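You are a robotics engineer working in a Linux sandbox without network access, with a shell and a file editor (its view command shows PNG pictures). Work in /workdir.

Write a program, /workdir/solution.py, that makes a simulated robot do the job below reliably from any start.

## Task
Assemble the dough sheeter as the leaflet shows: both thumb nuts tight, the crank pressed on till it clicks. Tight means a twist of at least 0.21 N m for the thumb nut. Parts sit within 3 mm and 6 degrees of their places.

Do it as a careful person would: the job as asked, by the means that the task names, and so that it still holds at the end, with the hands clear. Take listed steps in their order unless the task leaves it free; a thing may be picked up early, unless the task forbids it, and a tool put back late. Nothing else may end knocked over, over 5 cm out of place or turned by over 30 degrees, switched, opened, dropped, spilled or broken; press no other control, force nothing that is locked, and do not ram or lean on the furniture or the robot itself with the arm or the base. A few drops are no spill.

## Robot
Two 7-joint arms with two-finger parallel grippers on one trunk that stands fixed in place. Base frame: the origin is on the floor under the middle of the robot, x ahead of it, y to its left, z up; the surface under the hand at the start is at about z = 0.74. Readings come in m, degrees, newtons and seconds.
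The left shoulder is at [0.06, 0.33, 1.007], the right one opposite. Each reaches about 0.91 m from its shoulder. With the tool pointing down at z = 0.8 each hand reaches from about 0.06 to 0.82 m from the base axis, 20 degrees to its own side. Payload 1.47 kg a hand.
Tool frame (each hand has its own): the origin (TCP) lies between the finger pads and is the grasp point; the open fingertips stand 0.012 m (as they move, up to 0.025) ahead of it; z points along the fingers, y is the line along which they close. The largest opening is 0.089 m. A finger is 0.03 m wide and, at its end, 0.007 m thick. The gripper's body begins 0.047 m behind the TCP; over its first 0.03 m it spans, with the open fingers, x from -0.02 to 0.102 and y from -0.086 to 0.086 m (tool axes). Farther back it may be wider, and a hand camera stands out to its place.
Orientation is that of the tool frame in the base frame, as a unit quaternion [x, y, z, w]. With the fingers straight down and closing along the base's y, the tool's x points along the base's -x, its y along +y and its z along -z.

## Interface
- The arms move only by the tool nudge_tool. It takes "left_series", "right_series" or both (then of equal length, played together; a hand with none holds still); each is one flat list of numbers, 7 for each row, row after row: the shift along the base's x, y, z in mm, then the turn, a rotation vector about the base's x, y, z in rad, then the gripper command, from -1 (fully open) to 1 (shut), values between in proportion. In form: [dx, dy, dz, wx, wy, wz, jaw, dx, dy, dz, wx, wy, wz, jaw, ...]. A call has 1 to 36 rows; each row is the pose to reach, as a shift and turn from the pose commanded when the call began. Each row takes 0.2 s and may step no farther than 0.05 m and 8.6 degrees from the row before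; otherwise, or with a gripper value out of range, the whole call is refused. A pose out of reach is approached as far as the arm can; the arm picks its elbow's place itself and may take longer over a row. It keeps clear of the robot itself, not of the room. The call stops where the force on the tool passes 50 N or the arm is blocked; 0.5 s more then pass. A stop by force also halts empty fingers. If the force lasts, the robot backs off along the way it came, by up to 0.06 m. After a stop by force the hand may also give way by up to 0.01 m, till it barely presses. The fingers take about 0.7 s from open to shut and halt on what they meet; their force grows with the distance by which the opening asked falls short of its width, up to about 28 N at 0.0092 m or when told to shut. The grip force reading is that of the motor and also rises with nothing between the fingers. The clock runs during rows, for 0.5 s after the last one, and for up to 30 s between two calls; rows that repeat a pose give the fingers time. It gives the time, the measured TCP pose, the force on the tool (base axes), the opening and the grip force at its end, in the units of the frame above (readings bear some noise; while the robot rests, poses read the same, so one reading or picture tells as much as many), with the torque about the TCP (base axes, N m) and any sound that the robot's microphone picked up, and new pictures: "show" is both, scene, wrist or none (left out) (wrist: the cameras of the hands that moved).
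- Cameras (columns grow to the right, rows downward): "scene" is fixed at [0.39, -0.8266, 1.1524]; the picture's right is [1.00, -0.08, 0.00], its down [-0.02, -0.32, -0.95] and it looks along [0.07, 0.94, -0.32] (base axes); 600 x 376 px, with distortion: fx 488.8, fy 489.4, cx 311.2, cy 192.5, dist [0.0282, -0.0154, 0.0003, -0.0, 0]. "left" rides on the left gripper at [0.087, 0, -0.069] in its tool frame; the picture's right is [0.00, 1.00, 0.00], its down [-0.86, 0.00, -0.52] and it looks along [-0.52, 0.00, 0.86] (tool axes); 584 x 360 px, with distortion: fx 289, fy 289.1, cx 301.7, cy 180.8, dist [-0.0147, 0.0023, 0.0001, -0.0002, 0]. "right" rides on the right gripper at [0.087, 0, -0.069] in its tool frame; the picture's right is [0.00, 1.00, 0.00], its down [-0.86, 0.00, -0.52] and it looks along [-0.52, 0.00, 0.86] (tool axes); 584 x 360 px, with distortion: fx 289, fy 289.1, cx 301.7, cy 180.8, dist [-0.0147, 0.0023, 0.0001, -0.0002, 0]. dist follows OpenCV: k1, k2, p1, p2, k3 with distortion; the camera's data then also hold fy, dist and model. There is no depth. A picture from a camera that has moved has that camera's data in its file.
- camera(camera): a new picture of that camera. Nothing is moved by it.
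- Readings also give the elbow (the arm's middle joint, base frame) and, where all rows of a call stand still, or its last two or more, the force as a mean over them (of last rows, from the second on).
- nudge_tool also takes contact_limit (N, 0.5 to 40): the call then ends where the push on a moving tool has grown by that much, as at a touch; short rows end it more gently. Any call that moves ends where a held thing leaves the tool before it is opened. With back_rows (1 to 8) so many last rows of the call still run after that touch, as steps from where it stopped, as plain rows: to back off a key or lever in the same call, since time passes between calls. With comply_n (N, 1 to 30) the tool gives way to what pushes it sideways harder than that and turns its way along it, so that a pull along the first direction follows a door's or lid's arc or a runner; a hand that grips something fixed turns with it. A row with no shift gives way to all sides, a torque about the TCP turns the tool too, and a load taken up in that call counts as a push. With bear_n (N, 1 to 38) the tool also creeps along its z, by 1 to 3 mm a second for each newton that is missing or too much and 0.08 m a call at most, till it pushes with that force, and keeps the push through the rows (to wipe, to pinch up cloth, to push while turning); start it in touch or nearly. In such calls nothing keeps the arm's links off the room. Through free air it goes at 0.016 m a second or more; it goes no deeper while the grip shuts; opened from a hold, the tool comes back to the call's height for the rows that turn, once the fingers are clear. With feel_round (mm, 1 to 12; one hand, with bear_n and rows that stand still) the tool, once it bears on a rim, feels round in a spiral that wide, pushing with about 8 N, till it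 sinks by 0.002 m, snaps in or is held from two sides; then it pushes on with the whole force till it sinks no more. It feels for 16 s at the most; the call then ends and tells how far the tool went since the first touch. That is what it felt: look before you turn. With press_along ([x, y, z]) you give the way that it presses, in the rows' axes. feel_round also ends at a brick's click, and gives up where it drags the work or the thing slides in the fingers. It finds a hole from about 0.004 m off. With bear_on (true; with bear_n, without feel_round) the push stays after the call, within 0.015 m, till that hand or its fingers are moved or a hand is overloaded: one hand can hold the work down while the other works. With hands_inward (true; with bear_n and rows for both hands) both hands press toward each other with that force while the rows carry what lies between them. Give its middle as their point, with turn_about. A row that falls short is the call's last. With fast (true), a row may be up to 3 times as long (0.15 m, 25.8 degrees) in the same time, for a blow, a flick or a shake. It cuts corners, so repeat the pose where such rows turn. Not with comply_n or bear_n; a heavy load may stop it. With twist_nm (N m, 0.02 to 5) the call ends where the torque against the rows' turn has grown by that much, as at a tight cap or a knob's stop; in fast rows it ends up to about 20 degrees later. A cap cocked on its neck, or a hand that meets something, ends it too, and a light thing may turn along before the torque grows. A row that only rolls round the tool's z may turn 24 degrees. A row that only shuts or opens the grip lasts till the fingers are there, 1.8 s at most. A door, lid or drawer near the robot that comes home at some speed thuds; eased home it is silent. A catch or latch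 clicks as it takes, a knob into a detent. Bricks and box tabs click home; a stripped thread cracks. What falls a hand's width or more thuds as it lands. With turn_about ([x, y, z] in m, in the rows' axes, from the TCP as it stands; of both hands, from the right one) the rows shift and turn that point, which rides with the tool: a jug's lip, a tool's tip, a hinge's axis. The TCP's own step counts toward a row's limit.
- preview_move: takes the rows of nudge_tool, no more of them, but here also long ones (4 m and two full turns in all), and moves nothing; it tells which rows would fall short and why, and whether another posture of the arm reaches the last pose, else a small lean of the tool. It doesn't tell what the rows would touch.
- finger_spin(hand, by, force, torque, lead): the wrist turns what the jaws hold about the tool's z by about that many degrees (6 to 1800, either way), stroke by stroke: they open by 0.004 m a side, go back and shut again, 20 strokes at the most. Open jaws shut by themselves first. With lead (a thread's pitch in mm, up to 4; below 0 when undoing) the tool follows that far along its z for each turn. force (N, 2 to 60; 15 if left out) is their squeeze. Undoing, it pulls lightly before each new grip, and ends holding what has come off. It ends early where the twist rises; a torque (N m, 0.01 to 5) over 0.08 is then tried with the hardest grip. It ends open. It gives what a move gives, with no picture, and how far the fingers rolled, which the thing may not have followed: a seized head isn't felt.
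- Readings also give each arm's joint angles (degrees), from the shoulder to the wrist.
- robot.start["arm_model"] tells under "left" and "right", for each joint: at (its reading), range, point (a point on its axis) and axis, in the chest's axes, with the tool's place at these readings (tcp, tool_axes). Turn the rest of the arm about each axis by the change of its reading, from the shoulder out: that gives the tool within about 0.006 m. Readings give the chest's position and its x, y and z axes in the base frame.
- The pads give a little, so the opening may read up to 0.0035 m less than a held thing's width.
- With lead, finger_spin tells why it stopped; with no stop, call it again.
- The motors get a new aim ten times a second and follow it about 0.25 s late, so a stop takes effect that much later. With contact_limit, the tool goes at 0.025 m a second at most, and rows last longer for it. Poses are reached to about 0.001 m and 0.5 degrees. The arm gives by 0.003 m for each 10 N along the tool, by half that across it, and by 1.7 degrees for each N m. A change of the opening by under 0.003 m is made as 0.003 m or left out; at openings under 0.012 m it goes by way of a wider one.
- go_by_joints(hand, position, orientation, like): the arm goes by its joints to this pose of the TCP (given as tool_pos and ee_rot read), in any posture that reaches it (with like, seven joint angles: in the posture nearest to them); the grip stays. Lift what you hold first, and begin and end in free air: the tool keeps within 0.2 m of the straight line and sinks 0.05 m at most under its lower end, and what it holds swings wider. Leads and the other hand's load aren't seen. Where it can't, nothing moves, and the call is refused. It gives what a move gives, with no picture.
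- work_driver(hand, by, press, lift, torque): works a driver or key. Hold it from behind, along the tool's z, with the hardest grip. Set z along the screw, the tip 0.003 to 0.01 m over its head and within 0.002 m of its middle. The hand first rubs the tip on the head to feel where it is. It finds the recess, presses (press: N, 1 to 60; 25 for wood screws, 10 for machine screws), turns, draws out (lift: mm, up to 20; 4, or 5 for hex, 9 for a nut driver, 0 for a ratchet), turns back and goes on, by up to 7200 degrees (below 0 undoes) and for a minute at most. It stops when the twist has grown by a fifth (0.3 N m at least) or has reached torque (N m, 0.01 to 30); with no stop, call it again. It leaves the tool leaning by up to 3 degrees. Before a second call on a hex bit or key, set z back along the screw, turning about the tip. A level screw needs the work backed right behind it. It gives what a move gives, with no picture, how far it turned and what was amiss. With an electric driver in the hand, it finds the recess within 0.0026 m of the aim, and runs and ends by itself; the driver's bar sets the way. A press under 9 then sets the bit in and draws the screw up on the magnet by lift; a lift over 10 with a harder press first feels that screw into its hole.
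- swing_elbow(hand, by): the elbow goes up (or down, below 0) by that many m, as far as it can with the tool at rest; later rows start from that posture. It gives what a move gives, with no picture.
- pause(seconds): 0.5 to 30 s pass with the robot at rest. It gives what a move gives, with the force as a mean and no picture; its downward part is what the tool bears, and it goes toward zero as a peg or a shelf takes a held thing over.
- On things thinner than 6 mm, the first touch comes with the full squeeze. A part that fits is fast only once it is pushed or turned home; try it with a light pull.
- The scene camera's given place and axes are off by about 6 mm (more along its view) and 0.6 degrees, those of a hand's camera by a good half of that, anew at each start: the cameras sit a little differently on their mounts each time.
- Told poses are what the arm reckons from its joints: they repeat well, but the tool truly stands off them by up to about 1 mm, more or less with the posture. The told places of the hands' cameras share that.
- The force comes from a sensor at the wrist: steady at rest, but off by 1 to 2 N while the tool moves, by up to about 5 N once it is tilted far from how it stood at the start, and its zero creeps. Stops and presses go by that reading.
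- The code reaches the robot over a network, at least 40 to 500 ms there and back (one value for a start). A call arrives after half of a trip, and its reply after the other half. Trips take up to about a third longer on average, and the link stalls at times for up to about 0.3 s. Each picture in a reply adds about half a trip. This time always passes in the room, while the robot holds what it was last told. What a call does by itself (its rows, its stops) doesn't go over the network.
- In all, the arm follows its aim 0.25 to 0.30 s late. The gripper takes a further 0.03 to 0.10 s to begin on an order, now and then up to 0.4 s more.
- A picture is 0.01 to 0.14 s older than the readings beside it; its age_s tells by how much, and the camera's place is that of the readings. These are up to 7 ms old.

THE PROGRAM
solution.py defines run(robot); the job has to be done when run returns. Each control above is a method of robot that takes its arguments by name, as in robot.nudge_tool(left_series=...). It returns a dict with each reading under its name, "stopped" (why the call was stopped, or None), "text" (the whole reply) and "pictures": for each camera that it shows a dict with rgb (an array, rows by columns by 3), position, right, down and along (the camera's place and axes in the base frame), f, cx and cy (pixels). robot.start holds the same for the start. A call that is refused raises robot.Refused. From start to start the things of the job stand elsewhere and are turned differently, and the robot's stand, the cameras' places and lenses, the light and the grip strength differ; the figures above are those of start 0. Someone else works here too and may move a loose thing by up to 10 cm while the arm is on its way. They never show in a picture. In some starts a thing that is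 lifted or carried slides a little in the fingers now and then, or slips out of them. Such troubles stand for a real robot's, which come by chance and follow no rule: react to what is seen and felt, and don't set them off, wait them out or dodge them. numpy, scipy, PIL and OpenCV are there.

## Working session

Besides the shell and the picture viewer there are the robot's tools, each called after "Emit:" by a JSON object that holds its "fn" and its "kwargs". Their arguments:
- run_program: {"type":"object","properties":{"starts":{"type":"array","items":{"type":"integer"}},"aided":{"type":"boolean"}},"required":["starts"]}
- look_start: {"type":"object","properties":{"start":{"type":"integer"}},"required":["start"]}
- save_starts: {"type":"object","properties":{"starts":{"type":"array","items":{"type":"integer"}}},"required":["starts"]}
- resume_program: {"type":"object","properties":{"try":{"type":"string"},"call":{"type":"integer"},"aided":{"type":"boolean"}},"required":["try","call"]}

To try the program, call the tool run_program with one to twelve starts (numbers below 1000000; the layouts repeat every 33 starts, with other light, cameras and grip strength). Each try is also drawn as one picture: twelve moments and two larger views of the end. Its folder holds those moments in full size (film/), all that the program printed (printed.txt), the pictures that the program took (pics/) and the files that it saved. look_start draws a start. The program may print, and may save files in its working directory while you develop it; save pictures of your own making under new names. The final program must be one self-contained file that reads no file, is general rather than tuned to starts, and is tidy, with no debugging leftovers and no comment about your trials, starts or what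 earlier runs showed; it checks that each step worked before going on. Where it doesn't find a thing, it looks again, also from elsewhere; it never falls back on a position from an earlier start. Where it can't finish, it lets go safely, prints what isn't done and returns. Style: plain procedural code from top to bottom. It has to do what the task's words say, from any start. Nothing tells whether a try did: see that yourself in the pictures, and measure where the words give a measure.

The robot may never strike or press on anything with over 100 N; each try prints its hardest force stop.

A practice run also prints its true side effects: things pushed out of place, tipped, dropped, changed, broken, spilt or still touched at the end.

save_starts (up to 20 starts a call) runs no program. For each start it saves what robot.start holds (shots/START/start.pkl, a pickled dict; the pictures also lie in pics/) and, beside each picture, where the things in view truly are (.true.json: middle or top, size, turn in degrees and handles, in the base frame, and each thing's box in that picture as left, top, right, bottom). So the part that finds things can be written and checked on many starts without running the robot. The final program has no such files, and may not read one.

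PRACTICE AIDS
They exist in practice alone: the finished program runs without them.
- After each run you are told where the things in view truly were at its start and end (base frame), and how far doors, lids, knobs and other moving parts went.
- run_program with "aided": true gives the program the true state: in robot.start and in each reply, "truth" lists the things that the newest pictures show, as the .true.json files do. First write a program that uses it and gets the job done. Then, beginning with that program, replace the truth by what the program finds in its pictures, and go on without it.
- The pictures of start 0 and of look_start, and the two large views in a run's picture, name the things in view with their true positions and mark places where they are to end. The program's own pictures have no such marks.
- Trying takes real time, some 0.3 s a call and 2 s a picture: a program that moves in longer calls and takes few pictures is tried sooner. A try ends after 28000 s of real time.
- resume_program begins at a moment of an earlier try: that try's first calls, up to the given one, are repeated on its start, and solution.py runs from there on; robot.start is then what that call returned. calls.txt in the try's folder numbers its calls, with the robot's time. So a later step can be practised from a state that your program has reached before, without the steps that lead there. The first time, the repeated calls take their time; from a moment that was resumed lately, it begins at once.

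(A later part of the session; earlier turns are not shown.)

Emit:
{"fn": "run_program", "kwargs": {"starts": [75,76,87,88,89,94], "aided": true}}

```text
start 75: the program ran to its end; ended at 1722 s after 737 calls; force stops 0; side effects: none; picture: runs/023_start75/film.png
truly, at the start (base frame, m): bottom bearing middle [0.28, -0.043, 0.756], turned -104.0 degrees; bottom bearing middle [0.301, 0.24, 0.761], turned 124.0 degrees; middle bearing middle [0.629, 0.061, 0.757], turned -41.0 degrees; middle bearing middle [0.487, 0.077, 0.772], turned -82.0 degrees; top bearing middle [0.337, 0.091, 0.765], turned -86.0 degrees; top bearing middle [0.416, 0.099, 0.765], turned -113.0 degrees; white roller middle [0.494, 0.21, 0.779], turned 0.0 degrees; steel roller middle [0.564, 0.199, 0.779], turned 0.0 degrees; feed plate middle [0.475, -0.41, 0.772], turned -90.0 degrees; feed plate middle [0.347, -0.465, 0.77], turned 172.0 degrees; top bridge middle [0.568, -0.37, 0.77], turned -90.0 degrees; flour duster middle [0.5, -0.239, 0.78], turned 63.0 degrees; thumb nut middle [0.305, 0.001, 0.76], turned 57.0 degrees; thumb nut middle [0.285, -0.368, 0.753], turned 117.0 degrees; crank handle middle [0.353, -0.255, 0.763], turned 0.0 degrees; sheeter frame middle [0.475, -0.07, 0.825], turned -90.0 degrees
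truly, at the end (base frame, m): bottom bearing middle [0.475, -0.155, 0.801], turned -90.0 degrees; bottom bearing middle [0.475, 0.016, 0.801], turned 90.0 degrees; middle bearing middle [0.475, 0.016, 0.83], turned 90.0 degrees; middle bearing middle [0.475, -0.155, 0.83], turned -90.0 degrees; top bearing middle [0.475, 0.016, 0.863], turned 90.0 degrees; top bearing middle [0.475, -0.155, 0.863], turned -90.0 degrees; white roller middle [0.475, -0.07, 0.81], turned 0.0 degrees; steel roller middle [0.475, -0.08, 0.85], turned -180.0 degrees; feed plate middle [0.534, -0.069, 0.826], turned -90.0 degrees; feed plate middle [0.416, -0.069, 0.826], turned -90.0 degrees; top bridge middle [0.475, -0.069, 0.886], turned -90.0 degrees; flour duster middle [0.475, -0.069, 0.912], turned 24.0 degrees; thumb nut middle [0.495, 0.015, 0.892], turned 61.0 degrees; thumb nut middle [0.454, -0.155, 0.892], turned 123.0 degrees; crank handle middle [0.473, -0.21, 0.822], turned -180.0 degrees

start 76: the program ran to its end; ended at 1574 s after 702 calls; force stops 0; side effects: none; picture: runs/023_start76/film.png
truly, at the start (base frame, m): bottom bearing middle [0.297, 0.374, 0.761], turned 30.0 degrees; bottom bearing middle [0.363, 0.268, 0.761], turned -23.0 degrees; middle bearing middle [0.296, 0.315, 0.772], turned -32.0 degrees; middle bearing middle [0.302, 0.446, 0.772], turned -67.0 degrees; top bearing middle [0.437, 0.184, 0.765], turned -45.0 degrees; top bearing middle [0.445, 0.471, 0.751], turned 92.0 degrees; white roller middle [0.494, 0.31, 0.779], turned 0.0 degrees; steel roller middle [0.564, 0.299, 0.779], turned 0.0 degrees; feed plate middle [0.475, -0.31, 0.772], turned -90.0 degrees; feed plate middle [0.342, -0.351, 0.771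], turned -4.0 degrees; top bridge middle [0.568, -0.27, 0.77], turned -90.0 degrees; flour duster middle [0.499, -0.167, 0.78], turned 33.0 degrees; thumb nut middle [0.31, 0.063, 0.76], turned -166.0 degrees; thumb nut middle [0.251, 0.119, 0.748], turned 113.0 degrees; crank handle middle [0.353, -0.155, 0.763], turned 0.0 degrees; sheeter frame middle [0.475, 0.03, 0.825], turned -90.0 degrees
truly, at the end (base frame, m): middle bearing middle [0.475, 0.116, 0.83], turned -90.0 degrees; feed plate middle [0.415, 0.031, 0.826], turned 90.0 degrees; flour duster middle [0.475, 0.031, 0.912], turned 9.0 degrees; crank handle middle [0.473, -0.111, 0.822], turned 180.0 degrees

start 87: the program ran to its end; ended at 1640 s after 673 calls; force stops 0; side effects: none; picture: runs/023_start87/film.png
truly, at the start (base frame, m): bottom bearing middle [0.307, 0.442, 0.761], turned 171.0 degrees; bottom bearing middle [0.424, 0.185, 0.761], turned -31.0 degrees; middle bearing middle [0.337, 0.271, 0.772], turned -35.0 degrees; middle bearing middle [0.396, 0.385, 0.772], turned -12.0 degrees; top bearing middle [0.343, 0.204, 0.765], turned 142.0 degrees; top bearing middle [0.28, 0.279, 0.753], turned 2.0 degrees; white roller middle [0.494, 0.31, 0.779], turned 0.0 degrees; steel roller middle [0.564, 0.299, 0.779], turned 0.0 degrees; feed plate middle [0.475, -0.31, 0.772], turned -90.0 degrees; feed plate middle [0.335, -0.376, 0.771], turned -99.0 degrees; top bridge middle [0.568, -0.27, 0.77], turned -90.0 degrees; flour duster middle [0.336, -0.279, 0.78], turned -91.0 degrees; thumb nut middle [0.284, 0.158, 0.751], turned -134.0 degrees; thumb nut middle [0.648, 0.062, 0.748], turned 53.0 degrees; crank handle middle [0.353, -0.155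, 0.763], turned 0.0 degrees; sheeter frame middle [0.475, 0.03, 0.825], turned -90.0 degrees
truly, at the end (base frame, m): white roller middle [0.475, 0.032, 0.81], turned 180.0 degrees; steel roller middle [0.475, 0.021, 0.85], turned -180.0 degrees; feed plate middle [0.535, 0.03, 0.826], turned -90.0 degrees; feed plate middle [0.415, 0.031, 0.826], turned 91.0 degrees; top bridge middle [0.475, 0.031, 0.886], turned -90.0 degrees; flour duster middle [0.476, 0.031, 0.912], turned 119.0 degrees; thumb nut middle [0.454, -0.054, 0.892], turned 127.0 degrees; thumb nut middle [0.495, 0.116, 0.892], turned -163.0 degrees; crank handle middle [0.472, -0.11, 0.822], turned -180.0 degrees

start 88: the program ran to its end; ended at 1548 s after 779 calls; force stops 0; side effects: none; picture: runs/023_start88/film.png
truly, at the start (base frame, m): bottom bearing middle [0.472, 0.107, 0.751], turned -9.0 degrees; bottom bearing middle [0.822, 0.332, 0.749], turned 176.0 degrees; middle bearing middle [0.559, 0.034, 0.772], turned 158.0 degrees; middle bearing middle [0.555, 0.444, 0.751], turned -120.0 degrees; top bearing middle [0.58, 0.133, 0.765], turned -44.0 degrees; top bearing middle [0.643, 0.355, 0.765], turned -86.0 degrees; white roller middle [0.694, 0.26, 0.779], turned 0.0 degrees; steel roller middle [0.764, 0.249, 0.779], turned 0.0 degrees; feed plate middle [0.675, -0.36, 0.772], turned -90.0 degrees; feed plate middle [0.57, -0.36, 0.772], turned -90.0 degrees; top bridge middle [0.768, -0.32, 0.77], turned -90.0 degrees; flour duster middle [0.501, -0.083, 0.78], turned -137.0 degrees; thumb nut middle [0.484, -0.021, 0.751], turned -117.0 degrees; thumb nut middle [0.569, 0.287, 0.76], turned 27.0 degrees; crank handle middle [0.553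, -0.205, 0.763], turned 0.0 degrees; sheeter frame middle [0.675, -0.02, 0.825], turned -90.0 degrees
truly, at the end (base frame, m): bottom bearing middle [0.675, -0.104, 0.801], turned -90.0 degrees; middle bearing middle [0.675, -0.104, 0.83], turned 90.0 degrees; middle bearing middle [0.675, 0.066, 0.83], turned -90.0 degrees; top bearing middle [0.675, -0.104, 0.863], turned -90.0 degrees; top bearing middle [0.675, 0.066, 0.863], turned -90.0 degrees; white roller middle [0.674, -0.018, 0.81], turned 0.0 degrees; steel roller middle [0.674, -0.029, 0.85], turned -1.0 degrees; feed plate middle [0.735, -0.02, 0.826], turned -91.0 degrees; feed plate middle [0.615, -0.02, 0.826], turned -90.0 degrees; top bridge middle [0.675, -0.019, 0.886], turned 90.0 degrees; flour duster middle [0.501, -0.083, 0.78], turned -137.0 degrees; thumb nut middle [0.696, 0.065, 0.892], turned -38.0 degrees; thumb nut middle [0.655, -0.105, 0.892], turned 58.0 degrees; crank handle middle [0.684, -0.153, 0.77], turned -4.0 degrees
Not done: crank handle, flour duster

start 89: the program ran to its end; ended at 1870 s after 938 calls; force stops 0; side effects: none; picture: runs/023_start89/film.png
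truly, at the start (base frame, m): bottom bearing middle [0.257, 0.073, 0.761], turned 115.0 degrees; bottom bearing middle [0.289, -0.17, 0.761], turned 130.0 degrees; middle bearing middle [0.385, 0.118, 0.772], turned 112.0 degrees; middle bearing middle [0.273, 0.243, 0.772], turned 127.0 degrees; top bearing middle [0.313, 0.318, 0.765], turned -38.0 degrees; top bearing middle [0.585, 0.1, 0.751], turned 47.0 degrees; white roller middle [0.444, 0.21, 0.779], turned 0.0 degrees; steel roller middle [0.514, 0.199, 0.779], turned 0.0 degrees; feed plate middle [0.425, -0.41, 0.772], turned -90.0 degrees; feed plate middle [0.296, -0.467, 0.771], turned 79.0 degrees; top bridge middle [0.518, -0.37, 0.77], turned -90.0 degrees; flour duster middle [0.612, -0.018, 0.758], turned -92.0 degrees; thumb nut middle [0.23, -0.045, 0.748], turned 123.0 degrees; thumb nut middle [0.297, -0.113, 0.76], turned -14.0 degrees; crank handle middle [0.303, -0.255, 0.763], turned 0.0 degrees; sheeter frame middle [0.425, -0.07, 0.825], turned -90.0 degrees
truly, at the end (base frame, m): bottom bearing middle [0.425, 0.016, 0.801], turned -90.0 degrees; bottom bearing middle [0.426, -0.154, 0.801], turned 90.0 degrees; middle bearing middle [0.425, -0.154, 0.83], turned 90.0 degrees; middle bearing middle [0.425, 0.017, 0.83], turned -90.0 degrees; top bearing middle [0.425, 0.017, 0.863], turned -90.0 degrees; top bearing middle [0.425, -0.154, 0.863], turned 90.0 degrees; white roller middle [0.426, -0.07, 0.81], turned 0.0 degrees; steel roller middle [0.425, -0.08, 0.85], turned -180.0 degrees; feed plate middle [0.484, -0.068, 0.826], turned -90.0 degrees; feed plate middle [0.366, -0.068, 0.826], turned -90.0 degrees; top bridge middle [0.426, -0.068, 0.886], turned -90.0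 degrees; flour duster middle [0.612, -0.018, 0.758], turned -92.0 degrees; thumb nut middle [0.405, -0.154, 0.892], turned -163.0 degrees; thumb nut middle [0.445, 0.016, 0.892], turned 58.0 degrees; crank handle middle [0.423, -0.21, 0.822], turned -180.0 degrees; sheeter frame middle [0.425, -0.069, 0.825], turned -90.0 degrees
aborted

start 94: the program ran to its end; ended at 1632 s after 705 calls; force stops 0; side effects: none; picture: runs/023_start94/film.png
truly, at the start (base frame, m): bottom bearing middle [0.411, 0.208, 0.761], turned -171.0 degrees; bottom bearing middle [0.448, 0.126, 0.761], turned 131.0 degrees; middle bearing middle [0.591, 0.04, 0.772], turned -4.0 degrees; middle bearing middle [0.307, 0.255, 0.772], turned -114.0 degrees; top bearing middle [0.425, 0.299, 0.765], turned 95.0 degrees; top bearing middle [0.317, 0.391, 0.765], turned -1.0 degrees; white roller middle [0.494, 0.26, 0.779], turned 0.0 degrees; steel roller middle [0.564, 0.249, 0.779], turned 0.0 degrees; feed plate middle [0.475, -0.36, 0.772], turned -90.0 degrees; feed plate middle [0.343, -0.455, 0.758], turned 18.0 degrees; top bridge middle [0.568, -0.32, 0.77], turned -90.0 degrees; flour duster middle [0.664, -0.098, 0.758], turned 88.0 degrees; thumb nut middle [0.284, -0.117, 0.751], turned -167.0 degrees; thumb nut middle [0.278, 0.155, 0.754], turned -91.0 degrees; crank handle middle [0.353, -0.205, 0.763], turned 0.0 degrees; sheeter frame middle [0.475, -0.02, 0.825], turned -90.0 degrees
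truly, at the end (base frame, m): bottom bearing middle [0.475, -0.104, 0.801], turned 90.0 degrees; middle bearing middle [0.475, -0.105, 0.83], turned 90.0 degrees; middle bearing middle [0.475, 0.066, 0.83], turned 90.0 degrees; top bearing middle [0.475, -0.104, 0.863], turned -90.0 degrees; top bearing middle [0.475, 0.066, 0.863], turned -90.0 degrees; white roller middle [0.475, -0.018, 0.81], turned 0.0 degrees; steel roller middle [0.475, -0.031, 0.85], turned -180.0 degrees; feed plate middle [0.534, -0.019, 0.826], turned -90.0 degrees; feed plate middle [0.416, -0.02, 0.826], turned 90.0 degrees; top bridge middle [0.475, -0.02, 0.886], turned -90.0 degrees; flour duster middle [0.475, -0.02, 0.912], turned -26.0 degrees; thumb nut middle [0.495, 0.065, 0.892], turned -77.0 degrees; thumb nut middle [0.454, -0.105, 0.892], turned -32.0 degrees; crank handle middle [0.472, -0.161, 0.822], turned 180.0 degrees
```

```bash
cd /workdir/runs; for s in 75 76 87 88 89 94; do echo "== $s"; grep -cE "ELBOW" 023_start$s/log.txt; grep -E "leant|REFUSED|by_joints|other_spot|falls_short|=install False|END" 023_start$s/log.txt | cut -c1-170 | head -12; done
```

```text
== 75
5
  78  152   by_joints left <-120.2 307.6 343.6|-172 -34 -10> -> None
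 131  250   by_joints left <-165.2 324.0 238.8|-147 89 7> -> None
 255  494   by_joints left <35.7 249.4 159.7|121 -53 17> -> None
 269  514   by_joints left <-19.8 320.6 97.6|91 -91 52> -> None
 273  519   by_joints left <-19.8 320.6 144.8|91 -91 52> -> None
 737 1722 END real 1638.27 cpu 252.55
== 76
2
 592 1229   by_joints left <-38.6 320.0 158.8|128 -53 21> -> None
 702 1574 END real 1512.83 cpu 235.29
== 87
0
  11   21  by_joints left <419.6 230.0 1169.4|-166 0 -71> -> None
 323  617   REFUSED go_by_joints it found no way there; nothing moved
 323  617   by_joints right <-249.8 91.0 348.0|-148 -103 -0> -> None
 336  647   by_joints right <-91.9 -4.3 347.9|-165 -73 -0> -> None
 558 1249   REFUSED go_by_joints it found no way there; nothing moved
 558 1249   by_joints right <-224.8 79.8 348.0|-150 -99 -0> -> None
 640 1565   by_joints right <8.2 -133.1 347.9|-174 -44 -0> -> None
 673 1640 END real 1600.73 cpu 191.52
== 88
18
   8   12  by_joints left <400.2 233.0 1152.2|1 180 0> -> None
 214  360   falls_short left [-6.7 42.5 18.4 81.3 -15.4 58.5 -75.0] <0.0 0.0 179.3|127 -127 -0> left hand would fall short: row 13, 14 (row 13: the arm is stretched; shor
 216  366   by_joints left <-138.7 296.5 345.3|180 -10 -0> -> None
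 294  491   by_joints left <-10.0 323.4 93.8|91 -90 52> -> None
 298  495   by_joints left <-10.0 323.5 144.0|91 -90 52> -> None
 468  752   falls_short right [-2.5 36.3 -7.2 89.4 5.1 54.9 -11.4] <52.7 -57.8 151.7|-180 0 -0> right hand would fall short: row 15, 16 (row 15: the arm is stretched; sho
 470  756   by_joints right <-138.2 -378.0 345.9|180 -13 -0> -> None
 481  790   falls_short right [20.4 67.9 -0.7 26.0 1.7 86.6 24.2] <41.9 -66.3 196.2|-103 134 12> right hand would fall short: row 1, 2, 3 (row 1: the arm is stretched; sh
 483  793   by_joints right <-165.3 -140.9 345.7|177 32 -0> -> None
 777 1541 =install False
 779 1548 END real 1491.14 cpu 178.50
== 89
1
  10   14  by_joints left <417.8 205.2 1111.1|-46 166 -3> -> None
  77  105  by_joints left <-29.3 376.6 278.2|127 -117 11> -> None
 395  664   by_joints left <-88.6 238.3 219.2|109 -142 0> -> None
 594 1002   by_joints left <-108.1 264.8 306.6|154 -94 0> -> None
 651 1246   by_joints left <-120.2 341.5 339.0|170 -59 0> -> None
 939 1870 END real 1750.08 cpu 229.15
== 94
0
   9   15  by_joints left <448.5 214.6 1087.9|0 -180 0> -> None
 456  838   falls_short right [-0.8 -35.3 -19.6 126.1 -11.2 87.8 -16.7] <-253.5 174.8 37.5|-156 -1 -90> right hand would fall short: row 25, 26, 27, 28, 29, 30 (row 25: t
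 458  841   by_joints right <-146.2 -459.9 347.3|174 -45 0> -> None
 525 1129   by_joints right <-147.5 -460.4 347.3|174 -46 0> -> None
 705 1632 END real 1529.24 cpu 190.14
```

```bash
cd /workdir/runs; n=$(grep -n "install: crank" 023_start88/log.txt | cut -d: -f1); tail -n +$n 023_start88/log.txt | grep -v "refind frame" | cut -c1-220 | head -90
```

```text
 643 1340 install: crank handle <0.0 -104.5 98.0|0 0 0>
 643 1340  inspect: crank handle<-149.9 -150.5 10.1|-0 -90 0>s0.41
 650 1349   search crank handle<-149.5 -150.2 10.0|0 -90 0>s0.43 True err[0.4 -0.0 1.3]t90
 650 1349   refind crank handle (647, 650) [0.5 0.4 0.0 1.2 -0.6 -0.1] 0.42 err[0.4 -0.1 1.0]t90
 650 1349  =inspect True
 650 1349  plan crank handle<-149.5 -150.2 10.0|0 -90 0>s0.43 <0.0 -104.5 98.0|0 0 0> -> (right c1.9 grip(w10 c1.0 tip[-2.0 -17.4 -28.0] z[-1.0 0.0 -0.0]) tool<-121.5 -167.6 32.9|-180 -0 0> spot=None)
 650 1349  pick_up: right crank handle<-149.5 -150.2 10.0|0 -90 0>s0.43 <-149.5 -150.2 10.0|0 -90 0> grip(w10 c1.0 tip[-2.0 -17.4 -28.0] z[-1.0 0.0 -0.0])
 654 1357   refind crank handle (654) [-0.2 -0.3 -0.7 -0.9 -0.4 0.9] 0.52 err[0.8 0.0 1.3]t90
 657 1362   jaws right 0 -> 11.30 F [-0.1 0.2 0.7]
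 658 1363  =pick_up True
 658 1363  put_in: right <0.0 -104.5 98.0|0 0 0>
 658 1363   choose_goal right <0.0 -104.5 98.0|0 0 0> -> (<0.0 -104.5 98.0|0 -90 -0>, -0.00)
 662 1367   refind crank handle (662) [-0.3 -0.2 -0.4 0.2 0.6 0.0] 0.52 err[-0.0 -1.0 0.0]t91
 664 1369   refind crank handle (664) [-0.1 -0.1 -0.1 0.1 -0.1 0.1] 0.52 err[-0.2 -0.2 0.8]t91
 664 1369   line_up right <0.0 -104.5 98.0|0 0 0> -> (<28.5 -121.6 121.4|180 -0 1>, -0.00)
 666 1373   >>  TOUCH right at [28.6 -136.7 120.7] F [0.0 -0.7 -0.3] w 10.80
 666 1373   feel_round: right [-0.0 -1.0 -0.0]
 667 1376    >>  the right tool went since the first touch: [0.0011, 0.0125, -0.0002] | stopped in row 2 (right hand): it sank and bears again, or is held from two sides right at [29.7 -123.4 119.8] F [-0.5 -1.6 -0.7] w 
 667 1376   =feel_round None
 667 1376  =put_in True
 667 1376  release: right
 672 1386   >>  TOUCH left at [0.2 113.8 140.0] F [0.0 -0.1 0.0] w 0.00
 672 1386   press_crank:
 680 1407   =press_crank False
 681 1408   jaws right 18.20 -> 18.40 F [-0.2 0.1 0.8]
 686 1415  =release None
 686 1415  make_fast: crank handle<1.1 -106.5 95.6|0 -90 1>s0.00 <0.0 -104.5 98.0|0 0 0>
 689 1419   refind crank handle (689) [-1.3 -0.6 -2.3 -0.2 0.3 -0.2] -0.09 err[-10.6 -7.1 52.7]t90
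 693 1425   refind crank handle (689, 693) [0.2 -0.8 -2.0 -0.3 0.1 -0.1] -0.06 err[-9.0 -7.3 53.1]t90
 697 1436   refind top bridge (697) [-0.9 0.6 -0.3 0.0 0.0 -0.1] 0.51 err[-1.0 -0.4 1.8]t0
 697 1436   refind crank handle (689, 693, 697) [-0.3 -0.2 -0.3 0.5 -0.6 -0.3] -0.11 err[-9.7 -6.0 54.2]t90
 697 1436   see_in_seat right crank handle<1.2 -106.9 95.6|-0 -90 1>s0.00 <0.0 -104.5 98.0|0 0 0> -> None
 697 1436  =make_fast False
 697 1436  inspect: crank handle<1.2 -106.9 95.6|-0 -90 1>s0.00
 704 1448   search crank handle<-14.0 -96.2 23.7|-4 -74 -3>s0.49 False err[0.3 0.2 1.0]t90
 704 1448   refind crank handle (700, 704) [0.1 -0.1 0.2 -0.7 -0.9 -0.9] -0.18 err[19.0 -8.8 81.3]t90
 704 1448  =inspect True
 704 1448  plan crank handle<-14.0 -96.2 23.7|-4 -74 -3>s0.49 <0.0 -104.5 98.0|0 0 0> -> None
 704 1448  inspect: crank handle<-14.0 -96.2 23.7|-4 -74 -3>s0.49
 711 1457   search crank handle<-14.5 -95.8 23.4|-3 -73 -3>s0.46 False err[-0.1 0.8 0.4]t90
 711 1457   refind crank handle (708, 711) [-0.6 0.4 -0.1 -0.3 1.3 0.6] 0.47 err[-0.1 0.8 0.6]t90
 711 1457  =inspect True
 711 1457  plan crank handle<-14.5 -95.8 23.4|-3 -73 -3>s0.46 <0.0 -104.5 98.0|0 0 0> -> None
 711 1457  inspect: crank handle<-14.5 -95.8 23.4|-3 -73 -3>s0.46
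 717 1466   search crank handle<-14.4 -96.5 24.5|-2 -74 -3>s0.48 False err[0.1 0.3 1.1]t90
 717 1466   refind crank handle (714, 717) [0.1 -0.7 0.9 0.6 -0.4 0.1] 0.48 err[0.1 0.3 1.1]t90
 717 1466  =inspect True
 717 1466  plan crank handle<-14.4 -96.5 24.5|-2 -74 -3>s0.48 <0.0 -104.5 98.0|0 0 0> -> None
 717 1466  inspect: crank handle<-14.4 -96.5 24.5|-2 -74 -3>s0.48
 723 1473   search crank handle<-14.5 -96.3 24.2|-3 -73 -3>s0.48 False err[-0.1 0.4 1.3]t90
 723 1473   refind crank handle (720, 723) [-0.1 0.2 -0.1 -0.8 0.4 -0.1] 0.48 err[-0.1 0.4 1.3]t90
 723 1473  =inspect True
 723 1473  plan crank handle<-14.5 -96.3 24.2|-3 -73 -3>s0.48 <0.0 -104.5 98.0|0 0 0> -> None
 723 1473  inspect: crank handle<-14.5 -96.3 24.2|-3 -73 -3>s0.48
 729 1481   search crank handle<-14.4 -96.5 24.4|-3 -74 -3>s0.48 False err[0.0 0.2 1.2]t90
 729 1481   refind crank handle (726, 729) [0.1 -0.2 0.1 0.4 -0.3 0.1] 0.48 err[0.0 0.3 1.2]t90
 729 1481  =inspect True
 729 1481  plan crank handle<-14.4 -96.5 24.4|-3 -74 -3>s0.48 <0.0 -104.5 98.0|0 0 0> -> None
 729 1481  inspect: crank handle<-14.4 -96.5 24.4|-3 -74 -3>s0.48
 735 1488   search crank handle<-14.4 -96.6 23.9|-3 -73 -3>s0.48 False err[0.0 0.0 1.0]t90
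 735 1488   refind crank handle (732, 735) [0.0 -0.1 -0.5 -0.8 0.6 0.1] 0.47 err[0.0 0.1 1.0]t90
 735 1488  =inspect True
 735 1488  plan crank handle<-14.4 -96.6 23.9|-3 -73 -3>s0.48 <0.0 -104.5 98.0|0 0 0> -> None
 735 1488  inspect: crank handle<-14.4 -96.6 23.9|-3 -73 -3>s0.48
 741 1496   search crank handle<-14.5 -96.7 24.7|-2 -75 -4>s0.48 False err[-0.1 0.0 1.3]t90
 741 1496   refind crank handle (738, 741) [-0.2 -0.0 0.6 0.7 -0.4 -0.1] 0.47 err[-0.1 0.1 1.3]t90
 741 1496  =inspect True
 741 1496  plan crank handle<-14.5 -96.7 24.7|-2 -75 -4>s0.48 <0.0 -104.5 98.0|0 0 0> -> None
 741 1496  inspect: crank handle<-14.5 -96.7 24.7|-2 -75 -4>s0.48
 747 1504   search crank handle<-14.3 -96.3 23.9|-3 -74 -3>s0.48 False err[0.1 0.3 0.9]t90
 747 1504   refind crank handle (744, 747) [0.2 0.2 -0.5 -1.4 1.4 0.3] 0.48 err[0.0 0.2 1.0]t90
 747 1504  =inspect True
 747 1504  plan crank handle<-14.3 -96.3 23.9|-3 -74 -3>s0.48 <0.0 -104.5 98.0|0 0 0> -> None
 747 1504  inspect: crank handle<-14.3 -96.3 23.9|-3 -74 -3>s0.48
 753 1511   search crank handle<-14.5 -96.7 24.4|-3 -73 -3>s0.48 False err[-0.0 -0.0 1.2]t90
 753 1511   refind crank handle (750, 753) [-0.2 -0.3 0.4 -0.4 0.9 0.3] 0.46 err[-0.0 0.0 1.2]t90
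 753 1511  =inspect True
 753 1511  plan crank handle<-14.5 -96.7 24.4|-3 -73 -3>s0.48 <0.0 -104.5 98.0|0 0 0> -> None
 753 1511  inspect: crank handle<-14.5 -96.7 24.4|-3 -73 -3>s0.48
 759 1519   search crank handle<-14.5 -96.6 24.2|-3 -74 -3>s0.49 False err[-0.0 0.1 1.2]t90
 759 1519   refind crank handle (756, 759) [-0.1 0.0 -0.1 0.0 -0.2 0.1] 0.47 err[0.0 0.1 1.2]t90
 759 1519  =inspect True
 759 1519  plan crank handle<-14.5 -96.6 24.2|-3 -74 -3>s0.49 <0.0 -104.5 98.0|0 0 0> -> None
 759 1519  inspect: crank handle<-14.5 -96.6 24.2|-3 -74 -3>s0.49
 765 1526   search crank handle<-14.5 -96.6 24.3|-3 -73 -3>s0.50 False err[-0.1 0.1 1.0]t90
 765 1526   refind crank handle (762, 765) [0.0 0.0 0.1 0.1 0.3 -0.1] 0.48 err[-0.1 0.1 1.1]t90
 765 1526  =inspect True
 765 1526  plan crank handle<-14.5 -96.6 24.3|-3 -73 -3>s0.50 <0.0 -104.5 98.0|0 0 0> -> None
 765 1526  inspect: crank handle<-14.5 -96.6 24.3|-3 -73 -3>s0.50
 771 1534   search crank handle<-14.3 -96.3 23.6|-4 -73 -3>s0.49 False err[0.0 0.2 1.0]t90
```

```bash
cd /workdir/runs/023_start88; ls; sed -n '660,690p' calls.txt | cut -c1-330; ls pics | tail -70 | head -40 | tr '\n' ' '
```

```text
calls.txt
film
film.png
log.txt
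pics
printed.txt
records.pkl
solution.py
660 1365.4 s nudge_tool
661 1366.6 s nudge_tool
662 1366.6 s camera
663 1369.3 s nudge_tool
664 1369.3 s camera
665 1371.0 s nudge_tool
666 1372.7 s nudge_tool
667 1376.0 s nudge_tool
668 1376.1 s preview_move
669 1379.5 s nudge_tool
670 1382.1 s nudge_tool
671 1384.1 s nudge_tool
672 1386.3 s nudge_tool
673 1390.3 s nudge_tool
674 1391.1 s nudge_tool
675 1395.2 s nudge_tool
676 1396.0 s nudge_tool
677 1400.4 s nudge_tool
678 1401.1 s nudge_tool
679 1405.9 s nudge_tool
680 1406.7 s nudge_tool
681 1407.8 s nudge_tool
682 1408.6 s nudge_tool
683 1409.7 s nudge_tool
684 1410.5 s nudge_tool
685 1410.7 s preview_move
686 1415.4 s nudge_tool
687 1415.7 s preview_move
688 1419.4 s nudge_tool
689 1419.5 s camera
690 1420.5 s preview_move
701_right.json 701_right.png 705_right.json 705_right.png 708_right.json 708_right.png 712_right.json 712_right.png 720_right.json 720_right.png 722_right.json 722_right.png 748_right.json 748_right.png 752_right.json 752_right.png 756_right.json 756_right.png 759_right.json 759_right.png 763_right.json 763_right.png 767_right.json 767_right.png 770_right.json 770_right.png 773_right.json 773_right.png 776_right.json 776_right.png 779_right.json 779_right.png 782_right.json 782_right.png 785_right.json 785_right.png 789_right.json 789_right.png 792_right.json 792_right.png 
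```

```bash
cd /workdir/runs; for s in 75 76 87 89 94; do echo == $s; n=$(grep -n "put_in: right <0.0 -104.5" 023_start$s/log.txt | head -1| cut -d: -f1); tail -n +$n 023_start$s/log.txt | grep -v "refind frame" | cut -c1-230 | head -18; done
```

```text
== 75
 667 1577  put_in: right <0.0 -104.5 98.0|0 0 0>
 667 1577   choose_goal right <0.0 -104.5 98.0|0 0 0> -> (<0.0 -104.5 98.0|0 -105 -0>, -0.00)
 670 1581   refind crank handle (670) [-0.4 -0.1 -0.2 0.0 0.1 -0.1] 0.55 err[-0.5 -0.5 0.4]t90
 672 1584   refind crank handle (672) [0.1 -0.1 -0.6 -0.1 -0.6 -0.0] 0.58 err[-0.0 -0.5 0.3]t90
 672 1584   line_up right <0.0 -104.5 98.0|0 0 0> -> (<26.7 -121.6 126.1|-180 -0 1>, -0.00)
 674 1589   >>  TOUCH right at [26.3 -123.7 125.5] F [-0.2 -1.8 -1.7] w 10.80
 674 1589  =put_in True
 674 1589  release: right
 679 1600   >>  TOUCH left at [0.4 115.3 140.4] F [0.0 0.1 0.1] w 0.00
 679 1600   press_crank:
 680 1604    >>  heard: snap right at [27.8 -121.7 124.8] F [-2.0 -22.6 1.8] w 11.20
 681 1606   =press_crank True
 682 1607   jaws right 18.20 -> 18.00 F [-0.6 -0.3 0.6]
 688 1616  =release None
 688 1616  make_fast: crank handle<-0.2 -105.5 96.6|-0 -105 0>s0.00 <0.0 -104.5 98.0|0 0 0>
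 691 1620   refind crank handle (691) [0.5 -1.9 -0.5 0.5 6.7 0.2] 0.33 err[-0.7 -0.7 0.5]t90
 694 1626   refind crank handle (691, 694) [1.0 -2.1 0.4 0.3 6.5 0.0] 0.34 err[-0.3 -1.0 1.5]t90
 697 1634   refind top bridge (697) [0.1 0.2 -0.0 0.0 0.0 0.1] 0.47 err[0.3 -0.4 0.3]t0
== 76
 646 1468  put_in: right <0.0 -104.5 98.0|0 0 0>
 646 1468   choose_goal right <0.0 -104.5 98.0|0 0 0> -> (<0.0 -104.5 98.0|-0 -105 0>, 0.00)
 649 1471   refind crank handle (649) [-0.5 -0.2 -0.4 0.3 0.5 -0.2] 0.55 err[-0.7 -0.4 -0.4]t90
 651 1474   refind crank handle (651) [-0.1 -0.1 -0.1 0.1 -0.0 0.0] 0.56 err[-0.5 -0.8 -0.2]t90
 651 1474   line_up right <0.0 -104.5 98.0|0 0 0> -> (<26.0 -121.7 126.6|180 -0 1>, 0.00)
 653 1479   >>  TOUCH right at [25.3 -123.9 126.1] F [0.0 -1.4 -0.4] w 11.20
 653 1479  =put_in True
 653 1479  release: right
 657 1488   >>  TOUCH left at [1.0 115.4 140.5] F [0.1 0.6 0.4] w 0.00
 657 1488   press_crank:
 658 1492    >>  heard: snap right at [27.0 -121.8 125.4] F [-2.7 -22.0 4.2] w 11.20
 659 1493   =press_crank True
 660 1494   jaws right 18.20 -> 18.40 F [-0.2 -0.1 0.3]
 665 1502  =release None
 665 1502  make_fast: crank handle<-1.1 -105.6 97.1|-0 -105 -0>s0.00 <0.0 -104.5 98.0|0 0 0>
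 668 1505   refind crank handle (668) [0.0 -0.9 -1.3 -0.2 5.4 0.1] 0.41 err[-0.5 1.0 -0.1]t90
 668 1505   see_in_seat right crank handle<0.0 -105.4 96.7|-0 5 0>s0.00 <0.0 -104.5 98.0|0 0 0> -> <0.0 -105.4 96.7|-0 5 0>
 668 1505  =make_fast True
== 87
 607 1484  put_in: right <0.0 -104.5 98.0|0 0 0>
 607 1484   choose_goal right <0.0 -104.5 98.0|0 0 0> -> (<0.0 -104.5 98.0|-0 -105 0>, 0.00)
 610 1488   refind crank handle (610) [-0.4 -0.1 -0.6 -0.0 -0.5 -0.2] 0.54 err[-0.0 -0.3 -1.6]t90
 612 1491   refind crank handle (612) [-0.1 -0.1 -0.1 -0.1 0.2 -0.1] 0.56 err[-0.7 -0.6 -1.2]t90
 612 1491   line_up right <0.0 -104.5 98.0|0 0 0> -> (<26.9 -121.6 126.4|-180 -0 1>, 0.00)
 614 1495   >>  TOUCH right at [26.6 -135.3 125.2] F [0.3 1.2 -2.5] w 10.80
 614 1495   feel_round: right [-0.0 -1.0 0.0]
 615 1514    >>  the right tool went since the first touch: [-0.0013, 0.0007, 0.0004] right at [26.2 -122.5 125.6] F [1.5 -5.6 -2.5] w 10.80
 615 1514   =feel_round None
 615 1514  =put_in True
 615 1514  release: right
 620 1525   >>  TOUCH left at [0.5 116.1 140.0] F [-0.8 0.1 0.8] w 0.00
 620 1525   press_crank:
 621 1529    >>  heard: snap right at [27.7 -120.5 124.4] F [-2.5 -22.4 3.6] w 11.10
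 622 1530   =press_crank True
 623 1531   jaws right 18.20 -> 18.10 F [0.4 0.1 0.2]
 628 1539  =release None
 628 1539  make_fast: crank handle<-0.4 -105.3 95.4|-0 -107 1>s0.00 <0.0 -104.5 98.0|0 0 0>
== 89
 706 1479  put_in: right <0.0 -104.5 98.0|0 0 0>
 706 1479   choose_goal right <0.0 -104.5 98.0|0 0 0> -> (<0.0 -104.5 98.0|-0 -105 0>, -0.00)
 709 1482   refind crank handle (709) [-0.6 -0.2 -0.3 0.3 0.9 -0.2] 0.56 err[-0.5 -0.4 0.2]t90
 711 1485   refind crank handle (711) [0.1 -0.1 -0.8 0.1 -0.8 0.1] 0.59 err[-0.5 -0.7 -0.2]t90
 711 1485   line_up right <0.0 -104.5 98.0|0 0 0> -> (<26.9 -121.6 127.4|180 -0 0>, -0.00)
 713 1489   >>  TOUCH right at [26.6 -123.9 126.4] F [-0.2 -1.0 -2.4] w 10.80
 713 1489  =put_in True
 713 1489  release: right
 720 1500   >>  TOUCH left at [0.6 115.0 140.2] F [0.1 1.4 -0.9] w 0.00
 720 1500   press_crank:
 721 1504    >>  heard: snap right at [27.9 -120.9 125.6] F [-0.8 -24.9 1.4] w 11.20
 722 1505   =press_crank True
 723 1507   jaws right 18.20 -> 18.30 F [-0.2 0.2 0.2]
 730 1515  =release None
 730 1515  make_fast: crank handle<-0.4 -106.7 96.7|-0 -105 0>s0.00 <0.0 -104.5 98.0|0 0 0>
 733 1518   refind crank handle (733) [0.5 -2.8 -0.6 -0.1 6.9 0.6] 0.36 err[-0.4 -0.7 1.0]t90
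 736 1524   refind top bridge (736) [0.3 0.3 0.2 0.0 0.0 0.1] 0.49 err[-0.1 -0.1 0.7]t0
 736 1524   refind crank handle (733, 736) [0.5 -2.9 -0.6 -0.1 6.9 0.5] 0.42 err[-0.5 -0.7 1.0]t90
== 94
 603 1427  put_in: right <0.0 -104.5 98.0|0 0 0>
 603 1427   choose_goal right <0.0 -104.5 98.0|0 0 0> -> (<0.0 -104.5 98.0|-0 -105 0>, -0.00)
 606 1431   refind crank handle (606) [-0.3 -0.0 -1.0 -0.1 -0.5 -0.2] 0.57 err[-0.3 0.1 -1.1]t89
 608 1434   refind crank handle (608) [-0.0 -0.0 -0.1 -0.1 0.0 0.0] 0.59 err[0.3 0.5 -1.4]t90
 608 1434   line_up right <0.0 -104.5 98.0|0 0 0> -> (<27.0 -122.2 126.5|-180 -0 0>, -0.00)
 610 1439   >>  TOUCH right at [27.9 -123.6 125.6] F [-0.9 -2.1 -2.3] w 10.80
 610 1439  =put_in True
 610 1439  release: right
 615 1449   >>  TOUCH left at [-0.7 114.8 140.4] F [-0.1 1.5 0.5] w 0.00
 615 1449   press_crank:
 616 1454    >>  heard: snap right at [29.0 -121.9 124.6] F [-2.6 -22.2 1.8] w 11.10
 617 1455   =press_crank True
 618 1456   jaws right 18.20 -> 18.00 F [0.0 -0.4 -0.1]
 624 1465  =release None
 624 1465  make_fast: crank handle<0.1 -105.2 96.1|0 -105 -0>s0.00 <0.0 -104.5 98.0|0 0 0>
 627 1469   refind crank handle (627) [0.4 -2.3 -0.8 0.1 6.9 0.3] 0.39 err[0.8 0.6 0.6]t90
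 627 1469   see_in_seat right crank handle<0.4 -106.8 97.2|0 7 0>s0.00 <0.0 -104.5 98.0|0 0 0> -> <0.4 -106.8 97.2|0 7 0>
 627 1469  =make_fast True
```

```bash
cd /workdir/dev; cat rec.py tools.py; ls ../runs/023_start88/pics | wc -l; ls ../runs/023_start88/film; grep -nE "steel roller" ../runs/023_start88/log.txt | cut -c1-200 | head -50
```

```text
import pickle,json,glob,sys,os
from job import *
from tools import overlay,around,sheet
def run_dir(tag):
    r,s=tag.split('_'); return f'/workdir/runs/{int(r):03d}_start{s}'
def load(tag):
    d=pickle.load(open(run_dir(tag)+'/records.pkl','rb')); d['dir']=run_dir(tag); d['cache']={}
    cams=[int(l.split()[0]) for l in open(d['dir']+'/calls.txt') if l.split()[-1]=='camera']
    files=sorted([f[:-4] for f in glob.glob(d['dir']+'/pics/*.png') if not os.path.basename(f).startswith('000')],key=lambda f:int(os.path.basename(f).split('_')[0]))
    d['files']=dict(zip(cams,files)); d['refused']=[int(l.split()[0]) for l in open(d['dir']+'/log.txt') if 'REFUSED' in l]
    return d
def view_of(d,m):
    key=m['call']
    if key not in d['cache']:
        f=d['files'][key-sum(k<key for k in d['refused'])]
        p=json.load(open(f+'.json')); p['rgb']=cv2.imread(f+'.png')[:,:,::-1]
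        d['cache'][key]=make_view(p)['image']
    v=dict(m,image=d['cache'][key]); v['covered']=finger_mask(v); return v
def prepare(d):
    world.clear(); things.clear(); world.update(d['world'])
    class R: start={'chest position':[0,0,1.0068],'chest axes':np.eye(3),'arm_model':d['model']}
    for h in HANDS:
        R.start.update({h+'_tool_pos':[0,0,0],h+'_ee_rot':[0,1,0,0],h+'_grip_width':0,h+'_force':[0,0,0],h+'_elbow':[0,0,0],h+'_joint angles':[0]*7})
    set_up_arms(R)
def known_of(r): return [(SHAPES[n],T) for n,T in r['known']]
def scenes_of(d,r):
    if r['frame'] is not None: world['frame']=r['frame']
    return [scene(view_of(d,m),known_of(r)) for m in r['views']]
def recs(d,call,name=None,kind=None):
    return [r for r in d['records'] if r['views'][-1]['call']==call and (r['name']!='frame' if name is None else r['name']==name) and kind in (None,r['kind'])]
def draw(v,name,T,known=(),half=None,size=420,plain=False):
    c=apply(T,middle_of(name)); dep=project(v,c)[1]
    half=half or min(260,1.5*np.linalg.norm(np.ptp(SHAPES[name]['corners'],axis=0))/2*289/dep+15)
    return overlay(v,[] if plain else [(SHAPES[name],T)],scale=size/2/half,crop=around(v,c,half),others=known,gain=1.15)
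if __name__=='__main__':
    d=load(sys.argv[1]); ims=[]; labels=[]
    for a in sys.argv[2:]:
        call,_,name=a.partition(':'); r=recs(d,int(call),name or None)[-1]
        v=view_of(d,r['views'][-1]); ims.append(draw(v,r['name'],r['pose'],known_of(r))); labels.append(f"{call} {r['name']} {r['share']:.2f}")
    sheet(ims,min(3,len(ims)),labels=labels)
import pickle,sys
from geo import *
def load(path):
    sh=pickle.load(open(path,'rb'))
    vs=[]
    for s in sh:
        v=make_view(s['pic']); v['tag']=s['tag']; v['cam']=s['cam']; v['told']=v['eye'].copy(); v['truth']=s.get('truth')
        if s.get('pose') is not None: v['tool']=pose(1000*s['pose'][0],s['pose'][1])
        vs.append(v)
    return vs
def overlay(v,bodies,scale=2,crop=None,gain=1.3,flip=True,others=(),col=(0,255,255)):
    im=v['image'][:,:,::-1]
    im=(255*(np.clip(im/255.*gain,0,1))**0.8).astype(np.uint8)
    if crop is None: crop=(0,0,im.shape[1],im.shape[0])
    M=np.array([[scale,0,-crop[0]*scale],[0,scale,-crop[1]*scale]],float)
    im=cv2.warpAffine(im,M,(int((crop[2]-crop[0])*scale),int((crop[3]-crop[1])*scale)),flags=cv2.INTER_CUBIC)
    for k,(sh,T) in enumerate(bodies):
        idx=seen_edges(v,sh,T,[b for j,b in enumerate(bodies) if j!=k]+list(others))
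        px=(project(v,apply(T,sh['edges'][idx,0]))[0]-crop[:2])*scale
        for p in px: cv2.circle(im,(int(p[0]*16),int(p[1]*16)),12,col,-1,cv2.LINE_AA,4)
    return np.ascontiguousarray(im[::-1,::-1]) if flip else im
def around(v,p,half):
    c=project(v,np.array(p,float))[0]
    return (c[0]-half,c[1]-half,c[0]+half,c[1]+half)
def sheet(ims,cols,out='/workdir/tmp/l.png',labels=None):
    h=max(i.shape[0] for i in ims); w=max(i.shape[1] for i in ims)
    ims=[cv2.copyMakeBorder(i,0,h-i.shape[0],0,w-i.shape[1],0) for i in ims]
    if labels:
        for i,l in zip(ims,labels): cv2.putText(i,str(l),(3,14),0,.45,(0,0,255),1,cv2.LINE_AA)
    while len(ims)%cols: ims.append(np.zeros_like(ims[0]))
    cv2.imwrite(out,np.vstack([np.hstack(ims[i:i+cols]) for i in range(0,len(ims),cols)]))
306
00_0s.png
01_41s.png
02_87s.png
03_147s.png
04_209s.png
05_328s.png
06_458s.png
07_707s.png
08_828s.png
09_1016s.png
10_1334s.png
11_1548s.png
213: 330  542 install: steel roller <0.0 0.0 98.0|0 0 0>
214: 330  542  inspect: steel roller<87.6 280.1 28.4|-0 1 -0>s0.48
215: 337  555   search steel roller<87.8 280.0 27.5|0 5 -0>s0.42 False err[-0.1 -1.2 3.2]t90
216: 337  555   refind steel roller (333, 337) [0.3 -0.2 -0.8 0.1 0.0 -0.2] 0.36 err[-0.1 -1.2 3.3]t90
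218: 337  555  plan steel roller<87.8 280.0 27.5|0 5 -0>s0.42 <0.0 0.0 98.0|0 0 0> -> (left c1.6 grip(w36 c0.1 tip[0.0 -3.1 11.6] z[0.0 -0.3 1.0]) tool<84.8 283.2 38.9|123 -128 33> spot=None)
219: 337  555  pick_up: left steel roller<87.8 280.0 27.5|0 5 -0>s0.42 <87.8 280.0 27.5|0 165 -0> grip(w36 c0.1 tip[0.0 -3.1 11.6] z[0.0 -0.3 1.0])
220: 341  563   refind steel roller (341) [-0.3 0.0 -0.2 0.2 0.2 0.3] 0.44 err[-0.3 -1.1 3.0]t90
225: 350  576   refind steel roller (350) [-0.1 -0.1 0.1 -0.1 0.0 0.1] 0.38 err[-1.1 -1.4 3.4]t90
227: 352  578   refind steel roller (352) [-0.0 -0.8 0.0 0.4 0.0 0.0] 0.42 err[-0.8 -2.4 3.2]t90
234: 357  587  make_fast: steel roller<0.4 -0.3 98.8|-0 180 0>s0.00 <0.0 0.0 98.0|0 0 0>
236: 360  591   refind steel roller (360) [-0.2 0.7 0.1 0.6 0.0 0.6] 0.41 err[-1.4 -1.1 2.5]t90
237: 360  591   see_in_seat left steel roller<-0.2 0.7 98.1|1 0 1>s0.00 <0.0 0.0 98.0|0 0 0> -> <-0.2 0.7 98.1|1 0 1>
```

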